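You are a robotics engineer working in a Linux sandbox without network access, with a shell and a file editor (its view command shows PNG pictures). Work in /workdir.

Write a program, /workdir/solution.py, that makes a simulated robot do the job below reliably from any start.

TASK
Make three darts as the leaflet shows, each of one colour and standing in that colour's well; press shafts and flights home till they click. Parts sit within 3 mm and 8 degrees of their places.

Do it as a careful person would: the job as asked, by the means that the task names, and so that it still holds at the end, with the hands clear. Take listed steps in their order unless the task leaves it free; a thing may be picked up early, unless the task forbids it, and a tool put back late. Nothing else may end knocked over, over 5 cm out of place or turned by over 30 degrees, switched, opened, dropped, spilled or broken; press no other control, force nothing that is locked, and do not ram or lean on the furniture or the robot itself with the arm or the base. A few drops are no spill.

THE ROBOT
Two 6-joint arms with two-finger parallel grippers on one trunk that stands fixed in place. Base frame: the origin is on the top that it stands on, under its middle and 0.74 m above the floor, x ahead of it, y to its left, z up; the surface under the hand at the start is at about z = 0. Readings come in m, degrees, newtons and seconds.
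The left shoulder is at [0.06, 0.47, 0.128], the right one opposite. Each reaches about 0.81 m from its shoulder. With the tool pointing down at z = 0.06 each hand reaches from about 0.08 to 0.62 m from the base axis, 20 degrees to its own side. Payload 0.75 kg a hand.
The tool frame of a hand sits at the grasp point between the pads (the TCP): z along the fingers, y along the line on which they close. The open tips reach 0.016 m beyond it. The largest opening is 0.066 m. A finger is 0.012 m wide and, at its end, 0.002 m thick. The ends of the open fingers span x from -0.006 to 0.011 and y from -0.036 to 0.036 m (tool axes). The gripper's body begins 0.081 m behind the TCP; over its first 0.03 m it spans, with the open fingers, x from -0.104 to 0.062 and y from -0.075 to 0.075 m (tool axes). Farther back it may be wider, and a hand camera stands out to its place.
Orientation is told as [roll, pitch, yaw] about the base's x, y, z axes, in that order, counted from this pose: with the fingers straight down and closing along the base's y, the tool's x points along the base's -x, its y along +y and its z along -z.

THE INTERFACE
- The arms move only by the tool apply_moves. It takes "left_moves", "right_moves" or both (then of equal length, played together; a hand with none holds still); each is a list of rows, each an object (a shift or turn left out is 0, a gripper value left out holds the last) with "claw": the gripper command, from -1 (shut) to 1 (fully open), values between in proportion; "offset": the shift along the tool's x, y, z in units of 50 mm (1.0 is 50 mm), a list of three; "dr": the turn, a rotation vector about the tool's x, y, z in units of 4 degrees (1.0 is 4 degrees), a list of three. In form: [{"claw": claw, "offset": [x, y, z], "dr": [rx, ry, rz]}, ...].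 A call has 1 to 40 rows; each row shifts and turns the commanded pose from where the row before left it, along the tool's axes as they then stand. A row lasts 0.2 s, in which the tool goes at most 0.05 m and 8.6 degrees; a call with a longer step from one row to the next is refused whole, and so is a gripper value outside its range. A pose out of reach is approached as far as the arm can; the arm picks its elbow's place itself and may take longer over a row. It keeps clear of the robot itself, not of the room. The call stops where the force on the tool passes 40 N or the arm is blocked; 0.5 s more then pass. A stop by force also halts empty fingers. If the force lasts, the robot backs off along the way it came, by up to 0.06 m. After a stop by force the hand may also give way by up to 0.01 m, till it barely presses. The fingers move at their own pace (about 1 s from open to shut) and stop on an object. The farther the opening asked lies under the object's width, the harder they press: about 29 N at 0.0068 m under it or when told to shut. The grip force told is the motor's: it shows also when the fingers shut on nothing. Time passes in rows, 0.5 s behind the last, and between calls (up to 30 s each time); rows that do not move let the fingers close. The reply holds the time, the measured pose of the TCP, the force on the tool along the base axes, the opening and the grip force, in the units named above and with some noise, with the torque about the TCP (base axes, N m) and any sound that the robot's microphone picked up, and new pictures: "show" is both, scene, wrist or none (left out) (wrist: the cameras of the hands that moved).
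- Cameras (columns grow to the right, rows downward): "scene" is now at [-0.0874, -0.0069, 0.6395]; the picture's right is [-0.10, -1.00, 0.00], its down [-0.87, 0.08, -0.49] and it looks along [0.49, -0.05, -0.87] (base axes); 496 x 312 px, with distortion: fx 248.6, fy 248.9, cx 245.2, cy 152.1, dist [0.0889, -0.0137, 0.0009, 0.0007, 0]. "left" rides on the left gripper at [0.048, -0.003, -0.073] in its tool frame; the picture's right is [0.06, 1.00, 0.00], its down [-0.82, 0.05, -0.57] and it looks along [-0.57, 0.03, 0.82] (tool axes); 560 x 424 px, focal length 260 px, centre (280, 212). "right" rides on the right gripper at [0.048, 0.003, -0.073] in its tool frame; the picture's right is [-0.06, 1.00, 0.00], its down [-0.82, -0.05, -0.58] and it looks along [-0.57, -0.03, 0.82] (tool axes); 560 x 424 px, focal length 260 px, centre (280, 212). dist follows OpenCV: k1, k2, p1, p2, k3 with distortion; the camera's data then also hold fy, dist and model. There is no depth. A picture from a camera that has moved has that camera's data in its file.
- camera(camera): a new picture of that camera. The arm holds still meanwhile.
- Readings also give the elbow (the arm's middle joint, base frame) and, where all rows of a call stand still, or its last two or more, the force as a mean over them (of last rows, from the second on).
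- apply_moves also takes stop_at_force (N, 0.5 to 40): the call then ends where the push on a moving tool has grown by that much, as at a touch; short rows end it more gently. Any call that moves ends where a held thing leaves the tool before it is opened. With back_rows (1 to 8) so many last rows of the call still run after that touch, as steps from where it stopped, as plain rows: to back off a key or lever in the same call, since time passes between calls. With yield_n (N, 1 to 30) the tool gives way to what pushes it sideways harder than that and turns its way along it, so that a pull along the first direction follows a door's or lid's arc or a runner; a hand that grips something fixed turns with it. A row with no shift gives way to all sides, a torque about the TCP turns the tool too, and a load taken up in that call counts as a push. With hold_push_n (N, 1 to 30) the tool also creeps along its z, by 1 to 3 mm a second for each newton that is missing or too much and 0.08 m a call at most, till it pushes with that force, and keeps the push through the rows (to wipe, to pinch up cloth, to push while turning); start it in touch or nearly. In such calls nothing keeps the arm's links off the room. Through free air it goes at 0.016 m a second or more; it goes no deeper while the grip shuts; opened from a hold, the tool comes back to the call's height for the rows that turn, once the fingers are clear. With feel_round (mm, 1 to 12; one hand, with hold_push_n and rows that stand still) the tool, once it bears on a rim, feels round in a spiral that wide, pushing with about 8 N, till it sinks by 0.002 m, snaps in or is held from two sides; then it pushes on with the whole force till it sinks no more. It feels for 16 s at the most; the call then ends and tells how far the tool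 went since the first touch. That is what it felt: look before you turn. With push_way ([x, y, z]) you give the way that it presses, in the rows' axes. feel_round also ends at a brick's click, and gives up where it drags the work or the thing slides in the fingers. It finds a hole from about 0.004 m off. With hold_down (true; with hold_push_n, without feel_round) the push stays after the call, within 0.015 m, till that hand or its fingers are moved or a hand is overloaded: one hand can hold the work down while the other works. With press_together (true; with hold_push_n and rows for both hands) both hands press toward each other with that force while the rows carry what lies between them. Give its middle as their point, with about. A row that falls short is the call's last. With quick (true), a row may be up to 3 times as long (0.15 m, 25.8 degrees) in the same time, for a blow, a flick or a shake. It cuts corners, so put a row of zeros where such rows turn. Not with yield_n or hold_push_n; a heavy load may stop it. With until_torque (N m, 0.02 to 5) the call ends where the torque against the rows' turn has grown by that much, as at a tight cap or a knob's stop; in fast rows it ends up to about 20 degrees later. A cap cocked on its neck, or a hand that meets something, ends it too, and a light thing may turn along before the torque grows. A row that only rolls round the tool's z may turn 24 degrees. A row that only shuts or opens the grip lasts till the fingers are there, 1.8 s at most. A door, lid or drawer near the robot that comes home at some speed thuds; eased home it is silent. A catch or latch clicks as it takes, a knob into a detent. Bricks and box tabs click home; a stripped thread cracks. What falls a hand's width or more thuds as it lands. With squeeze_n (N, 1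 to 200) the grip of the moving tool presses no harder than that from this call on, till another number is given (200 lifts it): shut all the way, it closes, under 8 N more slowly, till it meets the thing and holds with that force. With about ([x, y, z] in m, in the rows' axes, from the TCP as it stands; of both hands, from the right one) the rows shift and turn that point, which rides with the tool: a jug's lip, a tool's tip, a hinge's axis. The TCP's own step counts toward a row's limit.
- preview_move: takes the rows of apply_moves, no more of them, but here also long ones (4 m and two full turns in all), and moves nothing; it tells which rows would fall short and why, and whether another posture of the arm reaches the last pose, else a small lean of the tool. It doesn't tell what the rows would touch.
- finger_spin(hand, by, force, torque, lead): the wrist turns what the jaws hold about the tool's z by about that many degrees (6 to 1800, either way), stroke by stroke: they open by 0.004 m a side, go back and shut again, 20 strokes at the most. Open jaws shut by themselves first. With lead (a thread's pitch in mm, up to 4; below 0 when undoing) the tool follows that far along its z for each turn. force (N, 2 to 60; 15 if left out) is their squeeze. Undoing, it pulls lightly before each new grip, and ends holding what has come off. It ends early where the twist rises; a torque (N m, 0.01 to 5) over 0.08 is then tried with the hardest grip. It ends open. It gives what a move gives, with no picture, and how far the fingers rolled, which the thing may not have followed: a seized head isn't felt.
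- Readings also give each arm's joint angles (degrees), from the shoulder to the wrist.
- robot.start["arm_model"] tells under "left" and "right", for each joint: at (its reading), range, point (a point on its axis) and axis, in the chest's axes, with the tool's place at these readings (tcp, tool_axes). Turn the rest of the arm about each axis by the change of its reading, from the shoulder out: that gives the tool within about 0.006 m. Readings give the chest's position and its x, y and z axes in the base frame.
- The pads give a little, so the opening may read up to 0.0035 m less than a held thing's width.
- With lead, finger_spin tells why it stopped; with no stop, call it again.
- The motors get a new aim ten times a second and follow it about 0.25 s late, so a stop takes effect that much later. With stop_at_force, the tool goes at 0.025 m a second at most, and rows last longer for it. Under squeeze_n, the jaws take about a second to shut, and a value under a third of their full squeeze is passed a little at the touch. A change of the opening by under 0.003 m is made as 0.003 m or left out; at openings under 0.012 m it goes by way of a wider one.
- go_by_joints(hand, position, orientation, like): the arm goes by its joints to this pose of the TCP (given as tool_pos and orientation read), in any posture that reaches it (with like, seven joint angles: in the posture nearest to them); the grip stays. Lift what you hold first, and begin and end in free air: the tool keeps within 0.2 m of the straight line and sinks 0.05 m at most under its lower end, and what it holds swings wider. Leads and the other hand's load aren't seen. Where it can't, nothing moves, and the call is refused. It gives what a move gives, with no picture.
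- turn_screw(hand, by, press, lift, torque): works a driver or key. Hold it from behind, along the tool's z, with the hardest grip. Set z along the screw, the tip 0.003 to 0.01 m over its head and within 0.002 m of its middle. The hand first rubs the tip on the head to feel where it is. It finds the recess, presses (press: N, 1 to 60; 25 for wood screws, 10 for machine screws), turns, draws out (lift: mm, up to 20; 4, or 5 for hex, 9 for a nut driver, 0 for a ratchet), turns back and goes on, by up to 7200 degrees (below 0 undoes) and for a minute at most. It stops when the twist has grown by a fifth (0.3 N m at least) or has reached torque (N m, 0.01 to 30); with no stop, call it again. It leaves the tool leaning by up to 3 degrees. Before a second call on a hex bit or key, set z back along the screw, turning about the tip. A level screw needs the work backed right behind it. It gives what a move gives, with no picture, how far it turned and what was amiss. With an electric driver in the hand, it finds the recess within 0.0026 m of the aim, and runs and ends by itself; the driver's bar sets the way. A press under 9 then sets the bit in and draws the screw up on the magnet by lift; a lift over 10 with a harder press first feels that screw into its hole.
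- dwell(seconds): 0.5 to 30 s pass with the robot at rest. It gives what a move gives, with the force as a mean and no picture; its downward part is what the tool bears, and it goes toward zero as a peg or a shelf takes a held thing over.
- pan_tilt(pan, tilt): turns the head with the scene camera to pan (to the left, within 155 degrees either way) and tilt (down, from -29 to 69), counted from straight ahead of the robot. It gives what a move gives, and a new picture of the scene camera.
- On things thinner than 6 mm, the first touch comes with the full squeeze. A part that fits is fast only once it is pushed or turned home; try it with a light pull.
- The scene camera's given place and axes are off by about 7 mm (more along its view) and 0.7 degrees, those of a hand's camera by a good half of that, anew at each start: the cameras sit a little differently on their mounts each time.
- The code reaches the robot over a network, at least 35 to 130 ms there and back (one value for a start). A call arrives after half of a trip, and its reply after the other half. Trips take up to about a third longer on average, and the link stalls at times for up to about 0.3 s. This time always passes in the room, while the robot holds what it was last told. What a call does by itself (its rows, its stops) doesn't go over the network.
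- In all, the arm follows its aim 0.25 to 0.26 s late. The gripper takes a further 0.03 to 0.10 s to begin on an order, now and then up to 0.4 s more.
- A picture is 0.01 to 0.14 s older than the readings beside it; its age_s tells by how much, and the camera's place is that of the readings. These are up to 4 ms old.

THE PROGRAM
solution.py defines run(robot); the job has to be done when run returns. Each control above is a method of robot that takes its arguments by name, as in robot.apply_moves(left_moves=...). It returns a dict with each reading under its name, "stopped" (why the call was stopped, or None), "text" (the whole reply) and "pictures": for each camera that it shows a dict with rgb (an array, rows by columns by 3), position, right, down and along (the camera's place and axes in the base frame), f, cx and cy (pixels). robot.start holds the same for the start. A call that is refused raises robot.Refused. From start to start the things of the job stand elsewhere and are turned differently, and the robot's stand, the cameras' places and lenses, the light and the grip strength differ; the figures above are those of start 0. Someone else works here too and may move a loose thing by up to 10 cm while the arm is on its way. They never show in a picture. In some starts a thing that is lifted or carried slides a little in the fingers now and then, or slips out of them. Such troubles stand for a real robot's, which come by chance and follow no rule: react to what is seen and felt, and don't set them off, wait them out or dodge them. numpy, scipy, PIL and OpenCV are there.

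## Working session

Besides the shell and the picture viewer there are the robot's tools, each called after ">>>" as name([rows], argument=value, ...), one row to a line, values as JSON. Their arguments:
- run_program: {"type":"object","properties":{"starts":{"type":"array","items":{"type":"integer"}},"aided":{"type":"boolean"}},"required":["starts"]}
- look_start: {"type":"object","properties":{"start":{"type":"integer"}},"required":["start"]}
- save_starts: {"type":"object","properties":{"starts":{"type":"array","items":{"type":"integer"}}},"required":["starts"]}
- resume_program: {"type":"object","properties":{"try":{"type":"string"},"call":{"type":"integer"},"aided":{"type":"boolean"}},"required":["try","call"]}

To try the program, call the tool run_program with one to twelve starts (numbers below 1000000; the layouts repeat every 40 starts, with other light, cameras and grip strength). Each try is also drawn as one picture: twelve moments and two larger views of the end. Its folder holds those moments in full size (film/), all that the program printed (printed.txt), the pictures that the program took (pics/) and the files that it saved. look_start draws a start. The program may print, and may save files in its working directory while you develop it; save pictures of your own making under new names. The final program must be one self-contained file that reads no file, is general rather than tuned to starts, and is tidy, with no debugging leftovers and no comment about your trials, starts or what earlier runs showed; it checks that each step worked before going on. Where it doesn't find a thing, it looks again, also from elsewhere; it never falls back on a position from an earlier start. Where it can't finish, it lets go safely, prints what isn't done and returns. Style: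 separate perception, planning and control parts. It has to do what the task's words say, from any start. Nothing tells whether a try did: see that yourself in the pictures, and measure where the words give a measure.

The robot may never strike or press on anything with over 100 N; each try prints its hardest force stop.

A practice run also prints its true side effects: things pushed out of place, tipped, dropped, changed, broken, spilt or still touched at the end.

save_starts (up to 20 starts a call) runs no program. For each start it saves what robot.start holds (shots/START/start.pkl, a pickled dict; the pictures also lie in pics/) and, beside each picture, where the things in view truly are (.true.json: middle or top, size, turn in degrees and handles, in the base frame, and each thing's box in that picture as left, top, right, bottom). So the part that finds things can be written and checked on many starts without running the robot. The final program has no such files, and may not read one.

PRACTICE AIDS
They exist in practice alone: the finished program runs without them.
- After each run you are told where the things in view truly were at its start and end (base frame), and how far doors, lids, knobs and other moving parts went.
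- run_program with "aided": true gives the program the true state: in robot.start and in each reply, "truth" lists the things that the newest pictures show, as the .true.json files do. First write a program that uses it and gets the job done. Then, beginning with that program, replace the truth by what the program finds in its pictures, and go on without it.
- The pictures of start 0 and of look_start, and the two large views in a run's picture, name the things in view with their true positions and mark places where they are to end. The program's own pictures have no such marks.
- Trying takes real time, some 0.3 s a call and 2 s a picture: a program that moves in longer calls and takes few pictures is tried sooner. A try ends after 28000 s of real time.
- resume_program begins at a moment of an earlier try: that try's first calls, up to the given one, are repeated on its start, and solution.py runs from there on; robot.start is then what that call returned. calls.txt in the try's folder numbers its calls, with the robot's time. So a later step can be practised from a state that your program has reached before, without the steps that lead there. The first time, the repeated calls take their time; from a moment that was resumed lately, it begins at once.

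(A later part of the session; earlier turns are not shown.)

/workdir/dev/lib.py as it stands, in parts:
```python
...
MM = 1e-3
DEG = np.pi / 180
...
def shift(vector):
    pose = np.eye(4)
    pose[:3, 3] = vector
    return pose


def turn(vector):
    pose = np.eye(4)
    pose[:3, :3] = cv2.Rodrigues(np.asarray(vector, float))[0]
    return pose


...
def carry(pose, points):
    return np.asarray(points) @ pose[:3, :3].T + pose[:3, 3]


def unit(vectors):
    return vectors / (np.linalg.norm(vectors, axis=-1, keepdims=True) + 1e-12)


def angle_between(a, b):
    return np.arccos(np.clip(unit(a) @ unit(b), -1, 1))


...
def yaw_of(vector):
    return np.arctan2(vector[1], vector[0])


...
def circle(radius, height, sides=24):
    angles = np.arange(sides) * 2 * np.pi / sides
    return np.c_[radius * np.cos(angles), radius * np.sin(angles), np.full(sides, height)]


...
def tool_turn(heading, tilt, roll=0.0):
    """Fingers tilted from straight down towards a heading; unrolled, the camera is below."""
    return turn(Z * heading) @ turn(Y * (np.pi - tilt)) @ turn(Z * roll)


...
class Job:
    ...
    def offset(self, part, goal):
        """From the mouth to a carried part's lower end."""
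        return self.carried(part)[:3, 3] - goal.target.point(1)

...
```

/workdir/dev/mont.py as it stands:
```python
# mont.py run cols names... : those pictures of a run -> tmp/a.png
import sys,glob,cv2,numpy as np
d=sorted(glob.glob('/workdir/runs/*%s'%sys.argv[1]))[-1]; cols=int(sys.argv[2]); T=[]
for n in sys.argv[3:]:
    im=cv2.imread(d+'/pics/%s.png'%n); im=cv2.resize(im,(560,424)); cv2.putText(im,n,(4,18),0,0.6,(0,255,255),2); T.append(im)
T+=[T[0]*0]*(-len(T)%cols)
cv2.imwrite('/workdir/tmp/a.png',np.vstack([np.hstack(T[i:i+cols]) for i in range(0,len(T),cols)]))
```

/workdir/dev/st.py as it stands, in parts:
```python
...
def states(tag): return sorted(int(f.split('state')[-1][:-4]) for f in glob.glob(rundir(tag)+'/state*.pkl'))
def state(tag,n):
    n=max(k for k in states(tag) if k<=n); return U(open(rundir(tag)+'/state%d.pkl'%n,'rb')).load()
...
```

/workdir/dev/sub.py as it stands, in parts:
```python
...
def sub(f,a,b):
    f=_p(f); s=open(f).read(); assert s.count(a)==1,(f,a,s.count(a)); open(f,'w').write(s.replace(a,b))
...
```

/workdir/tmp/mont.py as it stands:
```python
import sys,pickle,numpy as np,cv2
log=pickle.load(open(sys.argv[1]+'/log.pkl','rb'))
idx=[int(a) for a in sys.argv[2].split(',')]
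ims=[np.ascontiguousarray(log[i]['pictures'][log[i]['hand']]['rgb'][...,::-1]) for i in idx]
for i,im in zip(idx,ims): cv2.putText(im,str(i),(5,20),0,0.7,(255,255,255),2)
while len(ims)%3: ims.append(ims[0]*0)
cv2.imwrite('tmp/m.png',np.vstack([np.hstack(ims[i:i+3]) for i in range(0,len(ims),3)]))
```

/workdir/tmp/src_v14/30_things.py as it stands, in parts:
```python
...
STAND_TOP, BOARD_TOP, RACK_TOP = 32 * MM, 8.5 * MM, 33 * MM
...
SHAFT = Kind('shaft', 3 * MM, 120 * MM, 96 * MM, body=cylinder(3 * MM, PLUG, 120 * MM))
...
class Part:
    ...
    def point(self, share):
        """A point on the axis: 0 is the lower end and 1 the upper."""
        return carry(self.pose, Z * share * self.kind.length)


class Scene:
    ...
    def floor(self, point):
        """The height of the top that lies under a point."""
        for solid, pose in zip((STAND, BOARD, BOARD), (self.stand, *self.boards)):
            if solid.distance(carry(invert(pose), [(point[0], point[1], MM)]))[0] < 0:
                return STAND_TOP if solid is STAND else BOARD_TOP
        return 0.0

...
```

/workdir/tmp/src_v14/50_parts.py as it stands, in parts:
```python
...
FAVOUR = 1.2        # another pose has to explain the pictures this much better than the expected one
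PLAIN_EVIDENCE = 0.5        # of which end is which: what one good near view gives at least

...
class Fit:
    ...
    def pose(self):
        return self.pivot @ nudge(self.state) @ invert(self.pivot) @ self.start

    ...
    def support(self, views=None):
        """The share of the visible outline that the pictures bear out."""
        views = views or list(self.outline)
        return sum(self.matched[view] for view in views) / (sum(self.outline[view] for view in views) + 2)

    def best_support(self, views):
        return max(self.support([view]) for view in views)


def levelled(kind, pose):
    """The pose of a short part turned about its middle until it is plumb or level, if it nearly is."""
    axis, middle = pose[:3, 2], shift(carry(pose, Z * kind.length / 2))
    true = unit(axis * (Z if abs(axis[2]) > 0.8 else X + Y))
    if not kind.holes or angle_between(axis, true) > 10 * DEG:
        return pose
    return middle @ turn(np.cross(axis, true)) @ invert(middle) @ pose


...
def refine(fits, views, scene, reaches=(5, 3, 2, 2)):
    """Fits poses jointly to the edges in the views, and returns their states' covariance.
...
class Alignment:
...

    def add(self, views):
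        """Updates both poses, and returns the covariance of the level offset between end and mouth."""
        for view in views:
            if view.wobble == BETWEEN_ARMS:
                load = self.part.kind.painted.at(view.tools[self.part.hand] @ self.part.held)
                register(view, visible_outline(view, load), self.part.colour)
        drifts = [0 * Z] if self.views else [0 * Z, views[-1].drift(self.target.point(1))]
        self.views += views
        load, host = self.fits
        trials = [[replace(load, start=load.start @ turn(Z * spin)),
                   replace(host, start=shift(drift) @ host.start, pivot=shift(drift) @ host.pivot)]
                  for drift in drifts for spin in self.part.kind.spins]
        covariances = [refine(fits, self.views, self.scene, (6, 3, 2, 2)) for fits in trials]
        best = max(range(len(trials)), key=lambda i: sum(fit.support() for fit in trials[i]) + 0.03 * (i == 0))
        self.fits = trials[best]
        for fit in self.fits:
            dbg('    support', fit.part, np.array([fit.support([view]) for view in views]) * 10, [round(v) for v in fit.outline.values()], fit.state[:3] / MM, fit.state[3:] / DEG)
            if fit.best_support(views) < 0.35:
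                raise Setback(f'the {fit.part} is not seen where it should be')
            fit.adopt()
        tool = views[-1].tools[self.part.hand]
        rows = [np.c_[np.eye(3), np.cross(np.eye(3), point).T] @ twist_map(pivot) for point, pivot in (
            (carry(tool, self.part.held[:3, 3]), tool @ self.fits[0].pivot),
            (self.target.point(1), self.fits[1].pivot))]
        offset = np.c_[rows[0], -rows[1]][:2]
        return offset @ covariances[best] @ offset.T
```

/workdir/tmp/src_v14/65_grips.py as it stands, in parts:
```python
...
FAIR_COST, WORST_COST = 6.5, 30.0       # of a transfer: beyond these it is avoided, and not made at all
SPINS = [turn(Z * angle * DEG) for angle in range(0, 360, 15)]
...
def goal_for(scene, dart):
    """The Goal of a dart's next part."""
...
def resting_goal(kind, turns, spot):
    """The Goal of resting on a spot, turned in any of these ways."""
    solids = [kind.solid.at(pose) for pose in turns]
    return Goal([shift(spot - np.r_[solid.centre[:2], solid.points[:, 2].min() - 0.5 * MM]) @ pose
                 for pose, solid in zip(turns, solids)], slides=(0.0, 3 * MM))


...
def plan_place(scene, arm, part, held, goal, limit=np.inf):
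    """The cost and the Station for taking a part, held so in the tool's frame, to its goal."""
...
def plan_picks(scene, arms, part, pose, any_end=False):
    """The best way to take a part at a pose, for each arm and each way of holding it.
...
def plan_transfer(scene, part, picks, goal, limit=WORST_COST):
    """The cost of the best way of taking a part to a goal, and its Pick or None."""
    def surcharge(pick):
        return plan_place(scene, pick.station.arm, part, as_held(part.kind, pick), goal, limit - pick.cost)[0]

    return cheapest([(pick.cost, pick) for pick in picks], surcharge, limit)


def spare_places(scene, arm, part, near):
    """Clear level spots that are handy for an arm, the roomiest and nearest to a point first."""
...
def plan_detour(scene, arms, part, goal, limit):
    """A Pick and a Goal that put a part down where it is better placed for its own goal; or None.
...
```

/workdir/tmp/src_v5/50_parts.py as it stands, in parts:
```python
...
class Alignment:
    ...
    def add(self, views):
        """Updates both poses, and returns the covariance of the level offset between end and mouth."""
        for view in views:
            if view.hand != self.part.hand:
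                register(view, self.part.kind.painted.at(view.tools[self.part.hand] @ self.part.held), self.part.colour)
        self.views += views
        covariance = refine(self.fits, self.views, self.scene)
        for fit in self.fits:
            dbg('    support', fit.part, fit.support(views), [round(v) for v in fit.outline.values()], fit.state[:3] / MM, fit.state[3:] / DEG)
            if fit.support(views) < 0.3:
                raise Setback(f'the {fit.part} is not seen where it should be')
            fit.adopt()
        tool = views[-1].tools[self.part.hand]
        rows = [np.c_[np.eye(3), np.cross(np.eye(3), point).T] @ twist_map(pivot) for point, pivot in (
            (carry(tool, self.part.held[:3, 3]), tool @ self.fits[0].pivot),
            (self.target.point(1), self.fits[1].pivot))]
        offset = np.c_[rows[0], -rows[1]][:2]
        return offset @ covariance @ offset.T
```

```bash
cd /workdir; sed -n 150,449p src/65_grips.py
```

```text
            solids = self.arm.solids(joints, opening)
            worst = max(worst, crowding(least_gap(solids[:2], tops, 1.5 * MM), 1.5 * MM),
                        crowding(least_gap(solids[:2], things, 9 * MM), 9 * MM),
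                        crowding(least_gap(solids[2:], things + tops, 26 * MM) - 4 * MM, 22 * MM))
            if worst == np.inf:
                break
        return worst

    def fouling(self, kind, pose):
        """The cost of fingers that come near a part's fins as they arrive or shut, unless they are to take one."""
        if not kind.fins or is_by_fin(kind, invert(self.tool) @ pose):
            return 0.0
        stages = ((self.tool @ shift(-Z * 10 * MM), self.openings[0]), (self.tool, self.openings[0]),
                  (self.tool, self.openings[-1]))
        fingers = [finger for stage in stages for finger in placed_fingers(FINGER_LOOKS, *stage)]
        return crowding(least_gap(fingers, [fin.at(pose) for fin in kind.fins], 4 * MM), 4 * MM)


def plan_place(scene, arm, part, held, goal, limit=np.inf):
    """The cost and the Station for taking a part, held so in the tool's frame, to its goal."""
    if goal.target and (is_endwise(held) or is_by_fin(part.kind, held)):
        return np.inf, None
    width = width_of(part.kind, held)
    under = [other for other in scene.others(part)
             if goal.target and other.dart and other.dart == goal.target.dart and other.kind is not SHAFT]
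    things = scene.fixtures + [other.solid() for other in scene.others(part) if other not in under]
    tops = scene.tops() + [other.solid() for other in under]
    options = []
    for pose, slide in itertools.product(goal.poses, goal.slides):
        station = Station(arm, shift(Z * slide) @ pose @ invert(held), max(goal.depth - slide + HOVER, LIFT),
                          width, width + FINGER_ROOM)
        if station.strain < np.inf:
            give = goal.pressed * arm.torques(station.postures[0], -20 * Z, pose[:3, 3]) / STIFFNESS
            unsteady = goal.pressed * max(0.0, 30 * DEG - station.postures[0][4]) / (7 * DEG)
            options.append((station.strain + give @ give / (5 * DEG) ** 2 + unsteady ** 2
                            + (slide / max(*goal.slides, MM)) ** 2, station))
    return cheapest(options, lambda station: station.crowding(things, tops), limit)


def side_grips(kind, pose, floors, tilt, extra=0.0):
    """The costs, tool poses and openings for taking a part by its sides, the fingers leaning so from its axis."""
    if abs(pose[2, 2]) > 0.8:
        spins, heights = SPINS, [1.0, kind.radius]
    else:
        spins = [turn(Z * (yaw_of(pose[2, :2]) + (side + lean) * DEG))
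                 for side in (0, 180) for lean in (0, 8, -8, 15, -15, 22, -22, 30, -30, 42, -42)]
        heights = [carry(pose, Z * 0.75 * kind.length)[2] - floor for floor in floors]
    for spin, share, height in itertools.product(spins, (1, 0.5), heights):
        opening, slant = 2 * (kind.radius + share * FINGER_ROOM), abs((pose @ spin)[2, 1])
        room = (height - 1.2 * MM - slant * (opening / 2 + 2 * MM)) / np.sqrt(1 - slant ** 2)
        touched, grip = grip_pose(kind, tilt, min(round(room * 2000) / 2000, 0.02))
        tool = pose @ spin @ grip
        if touched > (2 * MM if kind.holes else FIRM_PURCHASE + 2 * MM) and tool[2, 2] < 0.2:
            yield (extra + 3 * max(0.0, 1 - touched / (12 * MM)) ** 2 + 3 * (1 - share) + 8 * slant ** 2,
                   tool, opening)


def end_grips(kind, pose, floors, tilt):
    """The same for taking a lying part by its end faces, the fingers leaning so from straight down."""
    middle = carry(pose, Z * kind.length / 2)
    for side, aside, share, floor in itertools.product((90, -90), (0, 3, -3), (1, 0.5), floors):
        tool = shift(middle) @ tool_turn(yaw_of(pose[:, 2]) + side * DEG, tilt) @ shift(X * aside * MM)
        room = tool[2, 3] - floor - 1.2 * MM - TIP_HALF_WIDTH * abs(np.sin(tilt))
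        beyond = min(room / np.cos(tilt), kind.radius - 2 * MM)
        if beyond > -2 * MM:
            yield (1.5 + abs(aside) / 4 + 3 * (1 - share) + max(0.0, 1 - beyond / (3 * MM)),
                   tool @ shift((-TIP_MIDDLE, 0, beyond - TIP)), kind.length + 2 * share * FINGER_ROOM)


def fin_grips(pose, tilt):
    """The same for taking a lying flight by the one or two fins that stand up, the fingers leaning so from square."""
    for sixth, roll, share in itertools.product(range(6), (0, np.pi), (1, 0.6)):
        turned = pose @ turn(Z * sixth * 60 * DEG)
        if turned[2, 0] > 0.85:
            height = (0 if sixth % 2 else FLIGHT.radius) + 2 * MM + TIP_HALF_WIDTH * abs(np.sin(tilt))
            tool = (turned @ shift((height, 0, 23 * MM)) @ tool_turn(0, tilt - 90 * DEG, roll)
                    @ shift((-TIP_MIDDLE, 0, -TIP)))
            yield (3 + 3 * abs(tilt) + 3 * (1 - share), tool,
                   width_of(FLIGHT, invert(tool) @ pose) + 2 * share * FINGER_ROOM)


def plan_picks(scene, arms, part, pose, any_end=False):
    """The best way to take a part at a pose, for each arm and each way of holding it.

    Unless `any_end` is set, only the grips are tried that serve for fitting it.
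    """
    kind, things, tops = part.kind, scene.things(part), scene.tops()
    pose = grounded(scene, kind, pose)
    floors = {scene.floor(carry(pose, Z * 0.75 * kind.length) + aside) for aside in circle(18 * MM, 0, 12)}
    tilts = [tilt for tilt in np.r_[TILTS, -TILTS[1:]] if kind is not FLIGHT or abs(tilt) < 80 * DEG]
    families = [(False, side_grips(kind, pose, floors, tilt)) for tilt in tilts]
    if kind is COLLAR or kind is NOSE and any_end:
        families += [(True, side_grips(kind, end_over_end(kind, pose), floors, tilt)) for tilt in tilts]
    if kind.holes and any_end and abs(pose[2, 2]) < 0.2:
        families += [(False, end_grips(kind, pose, floors, tilt)) for tilt in tilts if abs(tilt) < 60 * DEG]
    if not kind.holes and any_end:
        families += [(False, side_grips(kind, pose @ shift(Z * along), floors, side * tilt * DEG, extra=2))
                     for along in np.array((3,) if kind is FLIGHT else (0, -40, -80)) * MM
                     for tilt in (90, 105, 120) for side in (1, -1)]
    if kind is FLIGHT and any_end:
        families += [(False, fin_grips(pose, tilt)) for tilt in tilts if abs(tilt) < 30 * DEG]
    picks = []
    for flipped, grips in families:
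        grips = list(grips)
        for arm in arms.values():
            stations = [(cost, Station(arm, tool, LIFT, width_of(kind, invert(tool) @ pose), opening))
                        for cost, tool, opening in grips]
            cost, station = cheapest([(cost + station.strain, station) for cost, station in stations],
                                     lambda station: station.crowding(things, tops) + station.fouling(kind, pose),
                                     WORST_COST)
            if station:
                picks.append(Pick(cost, station, invert(station.tool) @ pose, flipped))
    return picks


def as_held(kind, pick):
    """A part's pose in the tool's frame after a Pick. A collar's upper end is the one that is held."""
    return end_over_end(kind, pick.held) if kind is COLLAR and pick.flipped else pick.held


def plan_transfer(scene, part, picks, goal, limit=WORST_COST):
    """The cost of the best way of taking a part to a goal, and its Pick or None."""
    def surcharge(pick):
        return plan_place(scene, pick.station.arm, part, as_held(part.kind, pick), goal, limit - pick.cost)[0]

    return cheapest([(pick.cost, pick) for pick in picks], surcharge, limit)


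def spare_places(scene, arm, part, near):
    """Clear level spots that are handy for an arm, the roomiest and nearest to a point first."""
    things, half, spots = scene.things(part), part.kind.length / 2, []
    for x, y in itertools.product(np.arange(0.135 + half, 0.45, 0.025), np.arange(-0.4, 0.41, 0.025)):
        spot = np.array([x, y, scene.floor((x, y))])
        room = min(thing.distance(spot[None] + Z * 10 * MM)[0] for thing in things + scene.tops()[:1])
        if (room > max(0.04, half) and 0.3 < np.linalg.norm(spot - arm.shoulder) < 0.48
                and all(scene.floor(spot + aside) == spot[2] for aside in circle(max(0.035, 0.7 * half), 0, 16))):
            spots.append((np.linalg.norm(spot - near) - 2 * min(room, 0.08), spot))
    return [spot for _, spot in sorted(spots, key=lambda entry: entry[0])]


def plan_detour(scene, arms, part, goal, limit):
    """A Pick and a Goal that put a part down where it is better placed for its own goal; or None.

    Neither of the two transfers may cost as much as `limit`.
    """
    kind, picks = part.kind, plan_picks(scene, arms, part, part.pose, any_end=True)
    upright = part.stands() and kind.holes and (kind is COLLAR or part.pose[2, 2] > 0)
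    least, best = limit, None
    for arm in sorted(arms.values(), key=lambda arm: np.linalg.norm(arm.shoulder - part.pose[:3, 3])):
        spots = spare_places(scene, arm, part, part.point(0.5))
        for spot, aside in itertools.product(spots[:12:4], (0, 40 * DEG, -40 * DEG)):
            inward = turn(Z * (yaw_of(arm.shoulder - spot) + aside))
            if upright:
                turns = SPINS
            elif kind is FLIGHT and not part.stands():
                turns = [inward @ turn(Z * -yaw_of(part.pose[:, 2])) @ part.pose]
            else:
                turns = [inward @ turn(Y * 90 * DEG) @ spin for spin in SPINS]
            spare = resting_goal(kind, turns, spot)
            _, pick = plan_transfer(scene, part, picks, spare, limit)
            if pick:
                cost, _ = plan_transfer(scene, part, plan_picks(scene, arms, part, spare.poses[0]), goal, least)
                if cost < least:
                    least, best = cost, (pick, spare)
                if cost < FAIR_COST - 1:
                    return best
    return best


def plan_set_down(scene, arm, part, tool):
    """The Goal for leaving a carried part on a clear spot, as it hangs or with the hand plumb; or None."""
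    hanging = tool @ part.held
    plumb = tool_turn(0, 0) @ part.held
    for spot in spare_places(scene, arm, part, hanging[:3, 3])[:12:2]:
        goal = resting_goal(part.kind, [spin @ pose for spin in SPINS[::2] for pose in (hanging, plumb)], spot)
        if plan_place(scene, arm, part, part.held, goal)[1]:
            return goal
    return None


def boxed_in_later(scene, arms):
    """The loose collars and flights that no hand could take once the darts stand."""
    darts, later = [DART.at(scene.well(dart).pose) for dart in COLOURS], copy.copy(scene)
    later.fixtures = scene.fixtures + darts
    return [part for part in scene.others() if part.kind in (COLLAR, FLIGHT) and not part.dart
            and least_gap([part.solid()], darts, 0.1) < 0.1
            and not plan_picks(later, arms, part, part.pose, any_end=True)]


def shoving_ways(scene, part):
    """Level shifts that take a part to a roomier place unhindered: each with its cost and the point to push at."""
    solid, floor = part.solid(), scene.floor(part.point(0.5))
    walls = scene.things(part) + [top for top in scene.tops() if top.points[:, 2].max() > floor + MM]
    for way in circle(1, 0, 16) @ scene.stand[:3, :3].T:
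        ahead = solid.points[np.abs((solid.points - solid.centre) @ np.cross(Z, way)) < 12 * MM]
        rear = np.r_[solid.centre[:2], floor] + way * ((ahead - solid.centre) @ way).min()
        behind = min(wall.distance(rear + [Z * 4 * MM - way * 9 * MM])[0] for wall in walls)
        gaps = [least_gap([solid.at(shift(way * gone * 5 * MM))], walls, 40 * MM) for gone in range(17)]
        for steps in (4, 8, 12, 16) if behind > 3 * MM else ():
            if min(gaps[:steps + 1]) > min(gaps[0], 4 * MM) - MM and gaps[steps] > gaps[0] + 5 * MM:
                yield (crowding(behind, 25 * MM) + crowding(gaps[steps], 40 * MM) + 0.1 * steps,
                       rear, way * steps * 5 * MM)


def plan_shove(scene, arms, part):
    """The Stations between which shut fingertips push a hemmed-in part to a roomier place; or None."""
    solid, things, tops, options = part.solid(), scene.things(part), scene.tops(), []
    turns = [(0, 0), *itertools.product((24 * DEG, 44 * DEG), np.arange(4) * 90 * DEG)]
    places = ((9, 0), (15, 0), (22, 0), (12, 3), (12, -3), (18, 7), (18, -7))      # millimetres behind and aside
    for cost, rear, move in sorted(shoving_ways(scene, part), key=lambda option: option[0])[:16]:
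        way, across = unit(move), unit(np.cross(Z, move))
        for arm, heading, (tilt, roll), (back, aside) in itertools.product(
                arms.values(), np.arange(8) * 45 * DEG, turns, places):
            start = rear + (across * aside - way * back + Z * (4 + 2.5 * np.sin(tilt))) * MM
            tool = shift(start) @ tool_turn(yaw_of(way) + heading, tilt, roll) @ shift((-TIP_MIDDLE, 0, -TIP))
            if arm.joints_for(tool) is not None:
                stroke = move + way * (min(back, 15) - 4) * MM
                options.append((cost + tilt + 0.02 * back + 0.3 * abs(aside), (arm, tool, stroke)))

    def stations(arm, tool, stroke):
        return [Station(arm, shift(stroke * share) @ tool, LIFT, 0, 0) for share in (0, 0.5, 1)]

    def surcharge(option):
        start, halfway, end = stations(*option)
        cost = start.strain + max(halfway.strain, end.strain)
        for station, near in ((start, tops + [solid]), (end, tops), (halfway, tops)):
            cost += station.crowding(things, near) if cost < WORST_COST else 0
        return cost

    _, best = cheapest(options, surcharge, WORST_COST)
    return best and stations(*best)[::2]


def viewing_poses():
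    """Tool poses whose camera sees the origin, each with the camera's place."""
    poses = []
    for heading, dip, roll, off_axis in itertools.product(range(0, 360, 20), (12, 28, 45, 65),
                                                          (0, 45, -45, 90, -90, 180), (12, 30, 46, 60)):
        sight = tool_turn(heading * DEG, (90 - dip) * DEG, roll * DEG)
        for distance in (0.14, 0.19, 0.26):
            camera = sight @ shift(-Z * distance)
            poses.append((camera[:3, 3], camera @ turn(Y * off_axis * DEG) @ shift(-CAMERA_PLACE)))
    return [(eye, tool) for eye, tool in poses if tool[2, 2] < 0.1]


VIEWING_POSES = viewing_poses()


def side_on(across, distance=0.0):
    """The wish for a low view from about that far, at right angles to a level direction."""
    return lambda eye: (4 * (unit(eye[:2]) @ unit(across[:2])) ** 2 + 3 * unit(eye)[2] ** 2
                        + ((np.linalg.norm(eye) - distance) / 0.17) ** 2)


def sameness(eye, spot, views):
    """The cost of looking at a spot from the side that earlier views show."""
    return sum(4 * max(0.0, unit(eye) @ unit(view.eye - spot)) ** 4 for view in views)


def end_on(axis, spot, views):
    """The wish for a near, fresh view of either end of something."""
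    return lambda eye: (8 * (1 - abs(unit(eye) @ axis)) + 2 * (np.linalg.norm(eye) / 0.17) ** 2
                        + 0.6 * sameness(eye, spot, views))


def fresh_side(spot, views, dip, distance):
    """The wish for a fresh view of a spot."""
    return lambda eye: (8 * (unit(eye)[2] - np.sin(dip)) ** 2 + 8 * (np.linalg.norm(eye) / distance - 1) ** 2
                        + sameness(eye, spot, views))


def search_spots(near):
    """Spots all over the working area, the nearest to a point first."""
    spots = [np.array([x, y, 0]) for x in (0.08, 0.26, 0.44) for y in (-0.4, -0.2, 0, 0.2, 0.4)]
    return sorted(spots, key=lambda spot: np.linalg.norm(spot - near))


def plan_view(arm, present, marks, wish, obstacles, hiders, shunned=()):
    """A posture from which the open hand's camera sees the marks, or None.

    `wish` gives the cost of a camera place, as seen from the marks' middle.
    """
    middle, options = marks.mean(0), []
    for eye, tool in VIEWING_POSES:
        cost = wish(eye)
        joints = arm.joints_for(shift(middle) @ tool) if cost < 8 else None
        if joints is not None and not any(np.abs(joints - other).max() < 15 * DEG for other in shunned):
            options.append((cost + 0.5 * strain(joints) + 0.3 * np.abs(joints - present).max(), joints))

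    def surcharge(joints):
        eye = carry(arm.pose(joints), CAMERA_PLACE)
        hidden = np.any([solid.blocks(eye, marks) for solid in hiders], axis=0).mean()
        if hidden > 0.7:
            return np.inf
        gap = least_gap(arm.solids(joints, FULL_OPENING), obstacles, 40 * MM)
        return 8 * hidden ** 2 + crowding(gap - 12 * MM, 28 * MM)

    return cheapest(options, surcharge, 14)[1]
```

```bash
cd /workdir; ls runs/059_start1050/film; ls runs/059_start1050/pics | grep png | sed -n 100,190p | sed 's/.png//' | tr '\n' ' '; sed -n 60,149p src/65_grips.py
```

```text
00_0s.png
01_51s.png
02_90s.png
03_146s.png
04_233s.png
05_358s.png
06_495s.png
07_685s.png
08_846s.png
09_1044s.png
10_1220s.png
11_1443s.png
341_left 347_left 350_left 360_left 363_left 366_left 369_left 372_left 375_left 379_left 382_left 385_left 388_right 391_right 394_right 397_right 401_right 404_right 407_right 410_right 413_right 416_left 420_left 427_left 430_left 433_left 441_left 444_left 449_left 456_left 459_left 463_left 471_left 474_left 483_left 487_left 490_left 493_left 496_left 499_left 502_left 505_left 508_left 511_right 514_right 518_right 521_right 524_right 527_right 530_right 533_right 536_right 539_left 543_left 551_left 554_left 558_left 562_left 576_left 579_left 583_left 586_left 593_left 593_right 601_left 601_right 604_left 604_right 610_left 610_right 626_left 631_left 638_left 638_right 643_left 643_right 660_left 664_left 671_left 671_right 676_left 676_right 689_right 693_right 702_left 702_right 708_left 708_right 723_left 723_right 728_right 
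def purchase(kind, held):
    """The length of a part that the pads surely touch when it sits so in the tool's frame."""
    axis = carry(held, np.outer(np.arange(0, kind.length, 0.25 * MM), Z))
    touched = []
    for error in (-1.5 * MM, 0, 1.5 * MM):
        x, _, z = (axis + np.cross(held[:3, 2], Y) * error).T
        touched.append(np.sum((z < TIP) & (np.abs(x - TIP_MIDDLE) < TIP_HALF_WIDTH + 0.15 * (TIP - z))))
    return np.mean(touched + [min(touched)]) * 0.25 * MM


@functools.lru_cache(maxsize=None)
def grip_pose(kind, tilt, room):
    """The purchase of the best grip on a part, and the tool's pose for it in the part's frame.

    The fingers lean by `tilt` from the part's axis and end within `room` beyond it.
    """
    farthest = min(8 * MM, room - TIP_HALF_WIDTH * abs(np.cos(tilt)))
    height = kind.lowest_grip + TIP_HALF_WIDTH * abs(np.sin(tilt))
    tools = [shift((np.sign(tilt) * beyond, 0, height)) @ tool_turn(0, tilt) @ shift((-TIP_MIDDLE, 0, -TIP))
             for beyond in np.linspace(min(farthest, 0), farthest, 9)]
    return max(((purchase(kind, invert(tool)), tool) for tool in tools), key=lambda option: option[0])


def is_endwise(held):
    """Whether the pads are on a part's end faces."""
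    return abs(held[1, 2]) > 0.7


def is_by_fin(kind, held):
    """Whether the pads are on a fin, or on the edges of two."""
    return bool(kind.fins) and carry(invert(held), (TIP_MIDDLE, 0, TIP))[2] < FIN[:, 2].max() - 4 * MM


def width_of(kind, held):
    if not is_by_fin(kind, held):
        return kind.length if is_endwise(held) else 2 * kind.radius
    x, y, z = np.vstack([carry(held, fin.points) for fin in kind.fins]).T
    between = y[(z < TIP) & (np.abs(x - TIP_MIDDLE) < TIP_HALF_WIDTH)]
    return np.ptp(between) if len(between) else 0.0


def fills(kind, held, opening):
    """Whether shut fingers with this opening have a part between them as expected."""
    width = width_of(kind, held)
    return width - 2 * (kind.radius - kind.rim) - 3.5 * MM < opening < width + 2 * MM


def squared(kind, held):
    """How a part sits in the tool's frame once the pads have drawn it into their middle plane."""
    height = kind.length / 2 if is_endwise(held) else carry(invert(held), Z * (TIP - 6 * MM))[2]
    pivot = shift(carry(held, Z * height))
    righted = turn(np.cross(held[:3, 2], unit(held[:3, 2] * (Y if is_endwise(held) else X + Z))))
    return shift(pivot[:3, 3] * (1, 0, 1)) @ righted @ invert(pivot) @ held


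def grounded(scene, kind, pose):
    """The pose brought down or up onto the top under it, if it nearly rests there."""
    pose = levelled(kind, pose)
    solid = kind.solid.at(pose)
    gap = solid.points[:, 2].min() - scene.floor(solid.centre)
    return shift(-Z * gap) @ pose if kind.holes and abs(gap) < 3.5 * MM else pose


def crowding(gap, wanted):
    """The cost of having less room than wanted."""
    return np.inf if gap < 0.3 * MM else 6 * max(0.0, 1 - gap / wanted) ** 3


class Station:
    """A tool pose where a part is taken or left, with the ways there: empty from behind, loaded from above."""

    def __init__(self, arm, tool, rise, width, opening):
        self.arm, self.tool = arm, tool
        rises = np.linspace(0, rise, int(rise / 0.05) + 2)[1:]
        self.openings = [opening] * 3 + [width] * len(rises)
        self.postures, self.strain = [], np.inf
        for pose in itertools.chain((tool @ shift(-Z * back * STAND_OFF) for back in (0, 1, 0.4)),
                                    (shift(Z * height) @ tool for height in rises)):
            self.postures.append(arm.joints_for(pose))
            if self.postures[-1] is None:
                return
        if max(np.abs(joints - self.postures[0]).max() for joints in self.postures) < 50 * DEG:
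            self.strain = max(map(strain, self.postures)) + 6 * sum(
                np.abs(self.postures - other).max(1).min() < 10 * DEG for other in arm.barred)

    def crowding(self, things, tops):
        """The cost of nearby things. The fingers alone may come close to the tops."""
        worst = 0.0
        for joints, opening in zip(self.postures, self.openings):
```

```bash
cd /workdir; dev/py dev/mont.py 059_start1050 3 296_left 303_left 310_left 320_left 338_left 350_left 433_left 459_left 558_left
```

```text
(no output)
```

View /workdir/tmp/a.png

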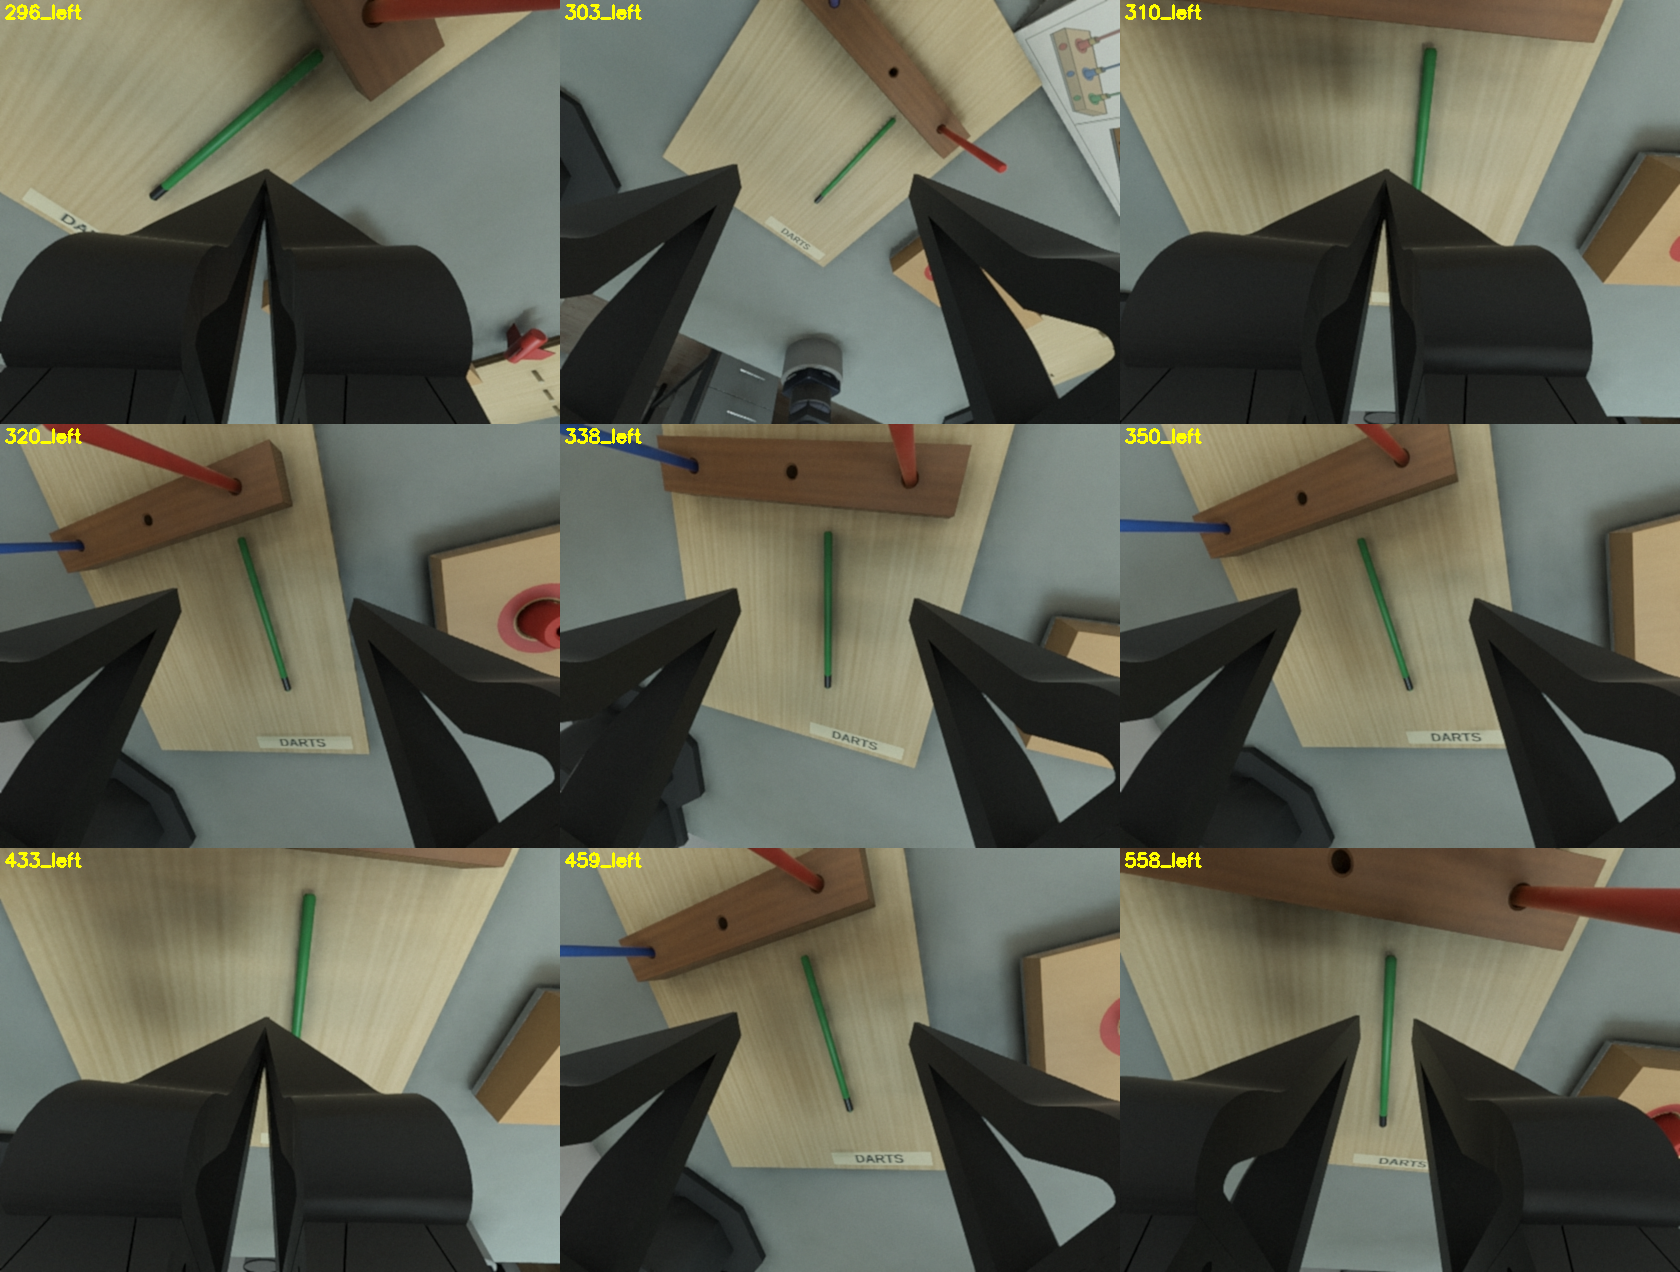

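```bash
cd /workdir; sed -n 1,58p src/65_grips.py; grep -n "^SHAFT\|^NOSE\|^COLLAR\|^FLIGHT\|BOARD_TOP =\|def floor" -A3 src/30_things.py | head -50; cd dev; cat > tls.py <<'E'
from st import *
job,=state('060_start1050',178)[:1]
sc=job.scene; print(states('060_start1050'))
p=next(q for q in sc.parts if q.kind is SHAFT and q.colour=='green')
goal=goal_for(sc,'green')
def lying(x,y,yaw,dz,pitch):
    mid=np.array([x,y,sc.floor((x,y))+SHAFT.radius+dz])
    return shift(mid)@turn(Z*yaw)@turn(Y*(90*DEG+pitch))@shift(-Z*SHAFT.length/2)
for dz in (1,0,-.5,-1,-2,-3):
  for pitch in (0,1.5):
    p.pose=lying(.295,.19,5*DEG,dz*MM,pitch*DEG); p.hand=None; t=time.time()
    a=plan_picks(sc,job.arms,p,p.pose,any_end=True); b=plan_picks(sc,job.arms,p,p.pose); c=plan_transfer(sc,p,b,goal)[0]
    d=plan_detour(sc,job.arms,p,goal,min(c-1.5,WORST_COST)) if c>FAIR_COST else None
    print(dz,pitch,len(a),len(b),round(c,1),d and round(d[0].cost,1),round(time.time()-t,1),flush=True)
E
./py tls.py
```

```text
# =============================================================================
# Planning: grips, places and viewpoints
# =============================================================================

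STAND_OFF = 45 * MM         # open fingers come and go by this much along their length
LIFT = 35 * MM
HOVER = 27 * MM             # a part first stops this far above the mouth that it is to enter
FINGER_ROOM = 7 * MM        # between each open finger and the part
TIP_MIDDLE, TIP_HALF_WIDTH = 2.7 * MM, 6.2 * MM
FIRM_PURCHASE = 5 * MM      # the least length of a part between the pads that will do for pressing it home
TILTS = np.array([0, 12, 24, 34, 44, 54, 64, 76, 90]) * DEG
FAIR_COST, WORST_COST = 6.5, 30.0       # of a transfer: beyond these it is avoided, and not made at all
SPINS = [turn(Z * angle * DEG) for angle in range(0, 360, 15)]


@dataclass
class Goal:
    """Where a part is to be put."""
    poses: list             # any of these will do
    depth: float = 0.0      # how far it goes down from the mouth
    target: Part = None     # what it goes into or over
    pressed: bool = False
    slides: tuple = (0.0,)  # how far it may be left to slide by itself


@dataclass
class Pick:
    """A way of taking a part."""
    cost: float
    station: 'Station'
    held: np.ndarray        # the part's pose in the tool's frame
    flipped: bool           # whether the part is taken by its lower end


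def cheapest(options, surcharge, limit=np.inf):
    """The best of (cost, item) pairs under a limit once a surcharge is added, which is dear to work out."""
    best = (limit, None)
    for cost, item in sorted(options, key=lambda option: option[0]):
        if cost >= best[0]:
            break
        best = min(best, (cost + surcharge(item), item), key=lambda option: option[0])
    return (np.inf, None) if best[1] is None else best


def goal_for(scene, dart):
    """The Goal of a dart's next part."""
    kind = scene.wanted(dart)
    host, depth = STEPS[kind]
    slides = np.array({NOSE: (0, 2, 4), COLLAR: (0, 3, 18, 36)}.get(kind, (0,))) * MM
    return Goal([scene.seat(dart) @ spin for spin in SPINS], depth, scene.fitted(dart, host),
                kind in (SHAFT, FLIGHT), tuple(slides))


def resting_goal(kind, turns, spot):
    """The Goal of resting on a spot, turned in any of these ways."""
    solids = [kind.solid.at(pose) for pose in turns]
    return Goal([shift(spot - np.r_[solid.centre[:2], solid.points[:, 2].min() - 0.5 * MM]) @ pose
                 for pose, solid in zip(turns, solids)], slides=(0.0, 3 * MM))
57:NOSE = Kind('nose', 8.7 * MM, 28 * MM, 13 * MM, holes=(1,), bore=3.35 * MM, rim=8 * MM,
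58-            body=np.vstack([circle(7.7 * MM, 0), cylinder(8.65 * MM, MM, 27 * MM), circle(8 * MM, 28 * MM)]))
59:SHAFT = Kind('shaft', 3 * MM, 120 * MM, 96 * MM, body=cylinder(3 * MM, PLUG, 120 * MM))
60:COLLAR = Kind('collar', 7.25 * MM, 10.5 * MM, 1.8 * MM, holes=(0, 1), bore=3.7 * MM)
61:FLIGHT = Kind('flight', 5.75 * MM, 52 * MM, 37 * MM,
62-              fins=[carry(turn(Z * angle * DEG), FIN) for angle in (0, 120, 240)])
63-
64-DART = Solid(cylinder(3 * MM, 0, 0.16), cylinder(19 * MM, 0.11, 0.143))     # a whole one, from its well's mouth
--
152:    def floor(self, point):
153-        """The height of the top that lies under a point."""
154-        for solid, pose in zip((STAND, BOARD, BOARD), (self.stand, *self.boards)):
155-            if solid.distance(carry(invert(pose), [(point[0], point[1], MM)]))[0] < 0:
[56, 76, 88, 99, 119, 131, 160, 168, 204, 214, 238, 251, 269, 279, 300, 315, 337, 349, 369, 381, 407, 416, 473, 484, 500, 574, 588, 617]
1 0 9 1 25.0 2.8 4.1
1 1.5 10 1 25.1 3.7 3.9
0 0 4 1 25.1 2.8 2.4
0 1.5 5 0 inf 3.7 2.7
-0.5 0 0 0 inf None 0.4
-0.5 1.5 3 0 inf 2.4 2.0
-1 0 0 0 inf None 0.3
-1 1.5 1 0 inf 2.5 1.6
-2 0 0 0 inf None 0.3
-2 1.5 0 0 inf None 0.4
-3 0 0 0 inf None 0.4
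-3 1.5 0 0 inf None 0.4
```

```bash
cd /workdir; ls tmp/al2 | wc -l; ls tmp/al2 | head -5; grep -n "levelled(" src/*.py; cat > tmp/e.py <<'E'
from sub import *
f='src/50_parts.py'
sub(f,'''    """The pose of a short part turned about its middle until it is plumb or level, if it nearly is."""
    axis, middle = pose[:3, 2], shift(carry(pose, Z * kind.length / 2))
    true = unit(axis * (Z if abs(axis[2]) > 0.8 else X + Y))
    if not kind.holes or angle_between(axis, true) > 10 * DEG:
        return pose
''','''    """The pose of a short part or a lying shaft turned about its middle until it is plumb or level, if it nearly is."""
    axis, middle = pose[:3, 2], shift(carry(pose, Z * kind.length / 2))
    true = unit(axis * (Z if abs(axis[2]) > 0.8 else X + Y))
    if not (kind.holes and angle_between(axis, true) < 10 * DEG or lies_flat(kind, pose)):
        return pose
''')
sub(f,'''def levelled(kind, pose):''','''def lies_flat(kind, pose):
    """Whether it is a shaft that lies too nearly level to have one end on a board."""
    return kind is SHAFT and abs(pose[2, 2]) < 0.8 * BOARD_TOP / kind.length


def levelled(kind, pose):''')
sub(f,'''        drifts = [0 * Z] if self.views else [0 * Z, views[-1].drift(self.target.point(1))]
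        self.views += views
        load, host = self.fits
        trials = [[replace(load, start=load.start @ turn(Z * spin)),
                   replace(host, start=shift(drift) @ host.start, pivot=shift(drift) @ host.pivot)]
                  for drift in drifts for spin in self.part.kind.spins]
        covariances = [refine(fits, self.views, self.scene, (6, 3, 2, 2)) for fits in trials]
        best = max(range(len(trials)), key=lambda i: sum(fit.support() for fit in trials[i]) + 0.03 * (i == 0))
        self.fits = trials[best]
        for fit in self.fits:
''','''        first, watcher = not self.views, views[-1]
        self.views += views
        fits, covariance = self.best_trial([0 * Z, watcher.drift(self.target.point(1))] if first else [0 * Z])
        if first and fits[1].best_support(views) < PLAIN_SUPPORT:
            wider = self.best_trial(np.vstack([circle(4.5 * MM, 0, 6), circle(9 * MM, 0, 12)]) @ watcher.pose[:3, :3].T)
            if wider[0][1].best_support(views) > PLAIN_SUPPORT + 0.1:
                fits, covariance = wider
        self.fits = fits
        for fit in self.fits:
''')
sub(f,'''        return offset @ covariances[best] @ offset.T''','''        return offset @ covariance @ offset.T''')
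sub(f,'''    def add(self, views):
''','''    def best_trial(self, drifts):
        """The best pair of fits that begin with the target shifted in one of these ways, and their covariance."""
        load, host = self.fits
        trials = [[replace(load, start=load.start @ turn(Z * spin)),
                   replace(host, start=shift(drift) @ host.start, pivot=shift(drift) @ host.pivot)]
                  for drift in drifts for spin in self.part.kind.spins]
        covariances = [refine(fits, self.views, self.scene, (6, 3, 2, 2)) for fits in trials]
        best = max(range(len(trials)), key=lambda i: sum(fit.support() for fit in trials[i]) + 0.03 * (i == 0))
        return trials[best], covariances[best]

    def add(self, views):
''')
sub(f,'''PLAIN_EVIDENCE = 0.5 ''','''PLAIN_SUPPORT = 0.55        # a part is plainly seen where so much of its outline is borne out
PLAIN_EVIDENCE = 0.5 ''')
f='src/65_grips.py'
sub(f,'''if kind.holes and abs(gap) < 3.5 * MM else pose''','''if (kind.holes or lies_flat(kind, pose)) and abs(gap) < 3.5 * MM else pose''')
sub(f,'''    """The Goal for leaving a carried part on a clear spot, as it hangs or with the hand plumb; or None."""
    hanging = tool @ part.held
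    plumb = tool_turn(0, 0) @ part.held
    for spot in spare_places(scene, arm, part, hanging[:3, 3])[:12:2]:
        goal = resting_goal(part.kind, [spin @ pose for spin in SPINS[::2] for pose in (hanging, plumb)], spot)
        if plan_place(scene, arm, part, part.held, goal)[1]:
            return goal
    return None
''','''    """The Goal for leaving a carried part on a clear spot, as it hangs or with the hand plumb; or None.

    A shaft is laid as flat as its grip allows, with its top toward the arm.
    """
    def goals(spots):
        for lean, spot in itertools.product((90, 72, 54, 36) if part.kind is SHAFT else (), spots[:3]):
            inward = turn(Z * yaw_of(arm.shoulder - spot))
            yield resting_goal(SHAFT, [inward @ turn(Y * lean * DEG) @ spin for spin in SPINS], spot)
        for spot in spots:
            yield resting_goal(part.kind, [spin @ pose for spin in SPINS[::2] for pose in (hanging, plumb)], spot)

    hanging, plumb = tool @ part.held, tool_turn(0, 0) @ part.held
    return next((goal for goal in goals(spare_places(scene, arm, part, hanging[:3, 3])[:12:2])
                 if plan_place(scene, arm, part, part.held, goal, WORST_COST)[1]), None)
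''')
sub(f,"if plan_place(scene, arm, part, part.held, goal, WORST_COST)[1]), None)","if plan_place(scene, arm, part, part.held, goal)[1]), None)")
E
PYTHONPATH=dev dev/py tmp/e.py; dev/build.sh; grep -n "^BOARD_TOP\|BOARD_TOP," src/30_things.py; cd dev; ./py tls.py
```

```text
2
047_start1021_176_shaft.pkl
047_start1023_200_shaft.pkl
src/50_parts.py:50:def levelled(kind, pose):
src/50_parts.py:61:    pose = levelled(part.kind, pose)
src/65_grips.py:118:    pose = levelled(kind, pose)
src/80_job.py:203:            earlier, tool = tool, levelled(part.kind, part.pose) @ invert(pick.held)
5:STAND_TOP, BOARD_TOP, RACK_TOP = 32 * MM, 8.5 * MM, 33 * MM
[56, 76, 88, 99, 119, 131, 160, 168, 204, 214, 238, 251, 269, 279, 300, 315, 337, 349, 369, 381, 407, 416, 473, 484, 500, 574, 588, 617]
1 0 4 1 25.1 2.2 2.2
1 1.5 4 1 25.1 2.2 2.0
0 0 4 1 25.1 2.2 2.2
0 1.5 4 1 25.1 2.2 2.4
-0.5 0 4 1 25.1 2.2 2.7
-0.5 1.5 4 1 25.1 2.2 2.2
-1 0 4 1 25.1 2.2 2.2
-1 1.5 4 1 25.1 2.2 2.0
-2 0 4 1 25.1 2.2 2.0
-2 1.5 4 1 25.1 2.2 2.0
-3 0 4 1 25.1 2.2 2.0
-3 1.5 4 1 25.1 2.2 1.9
```

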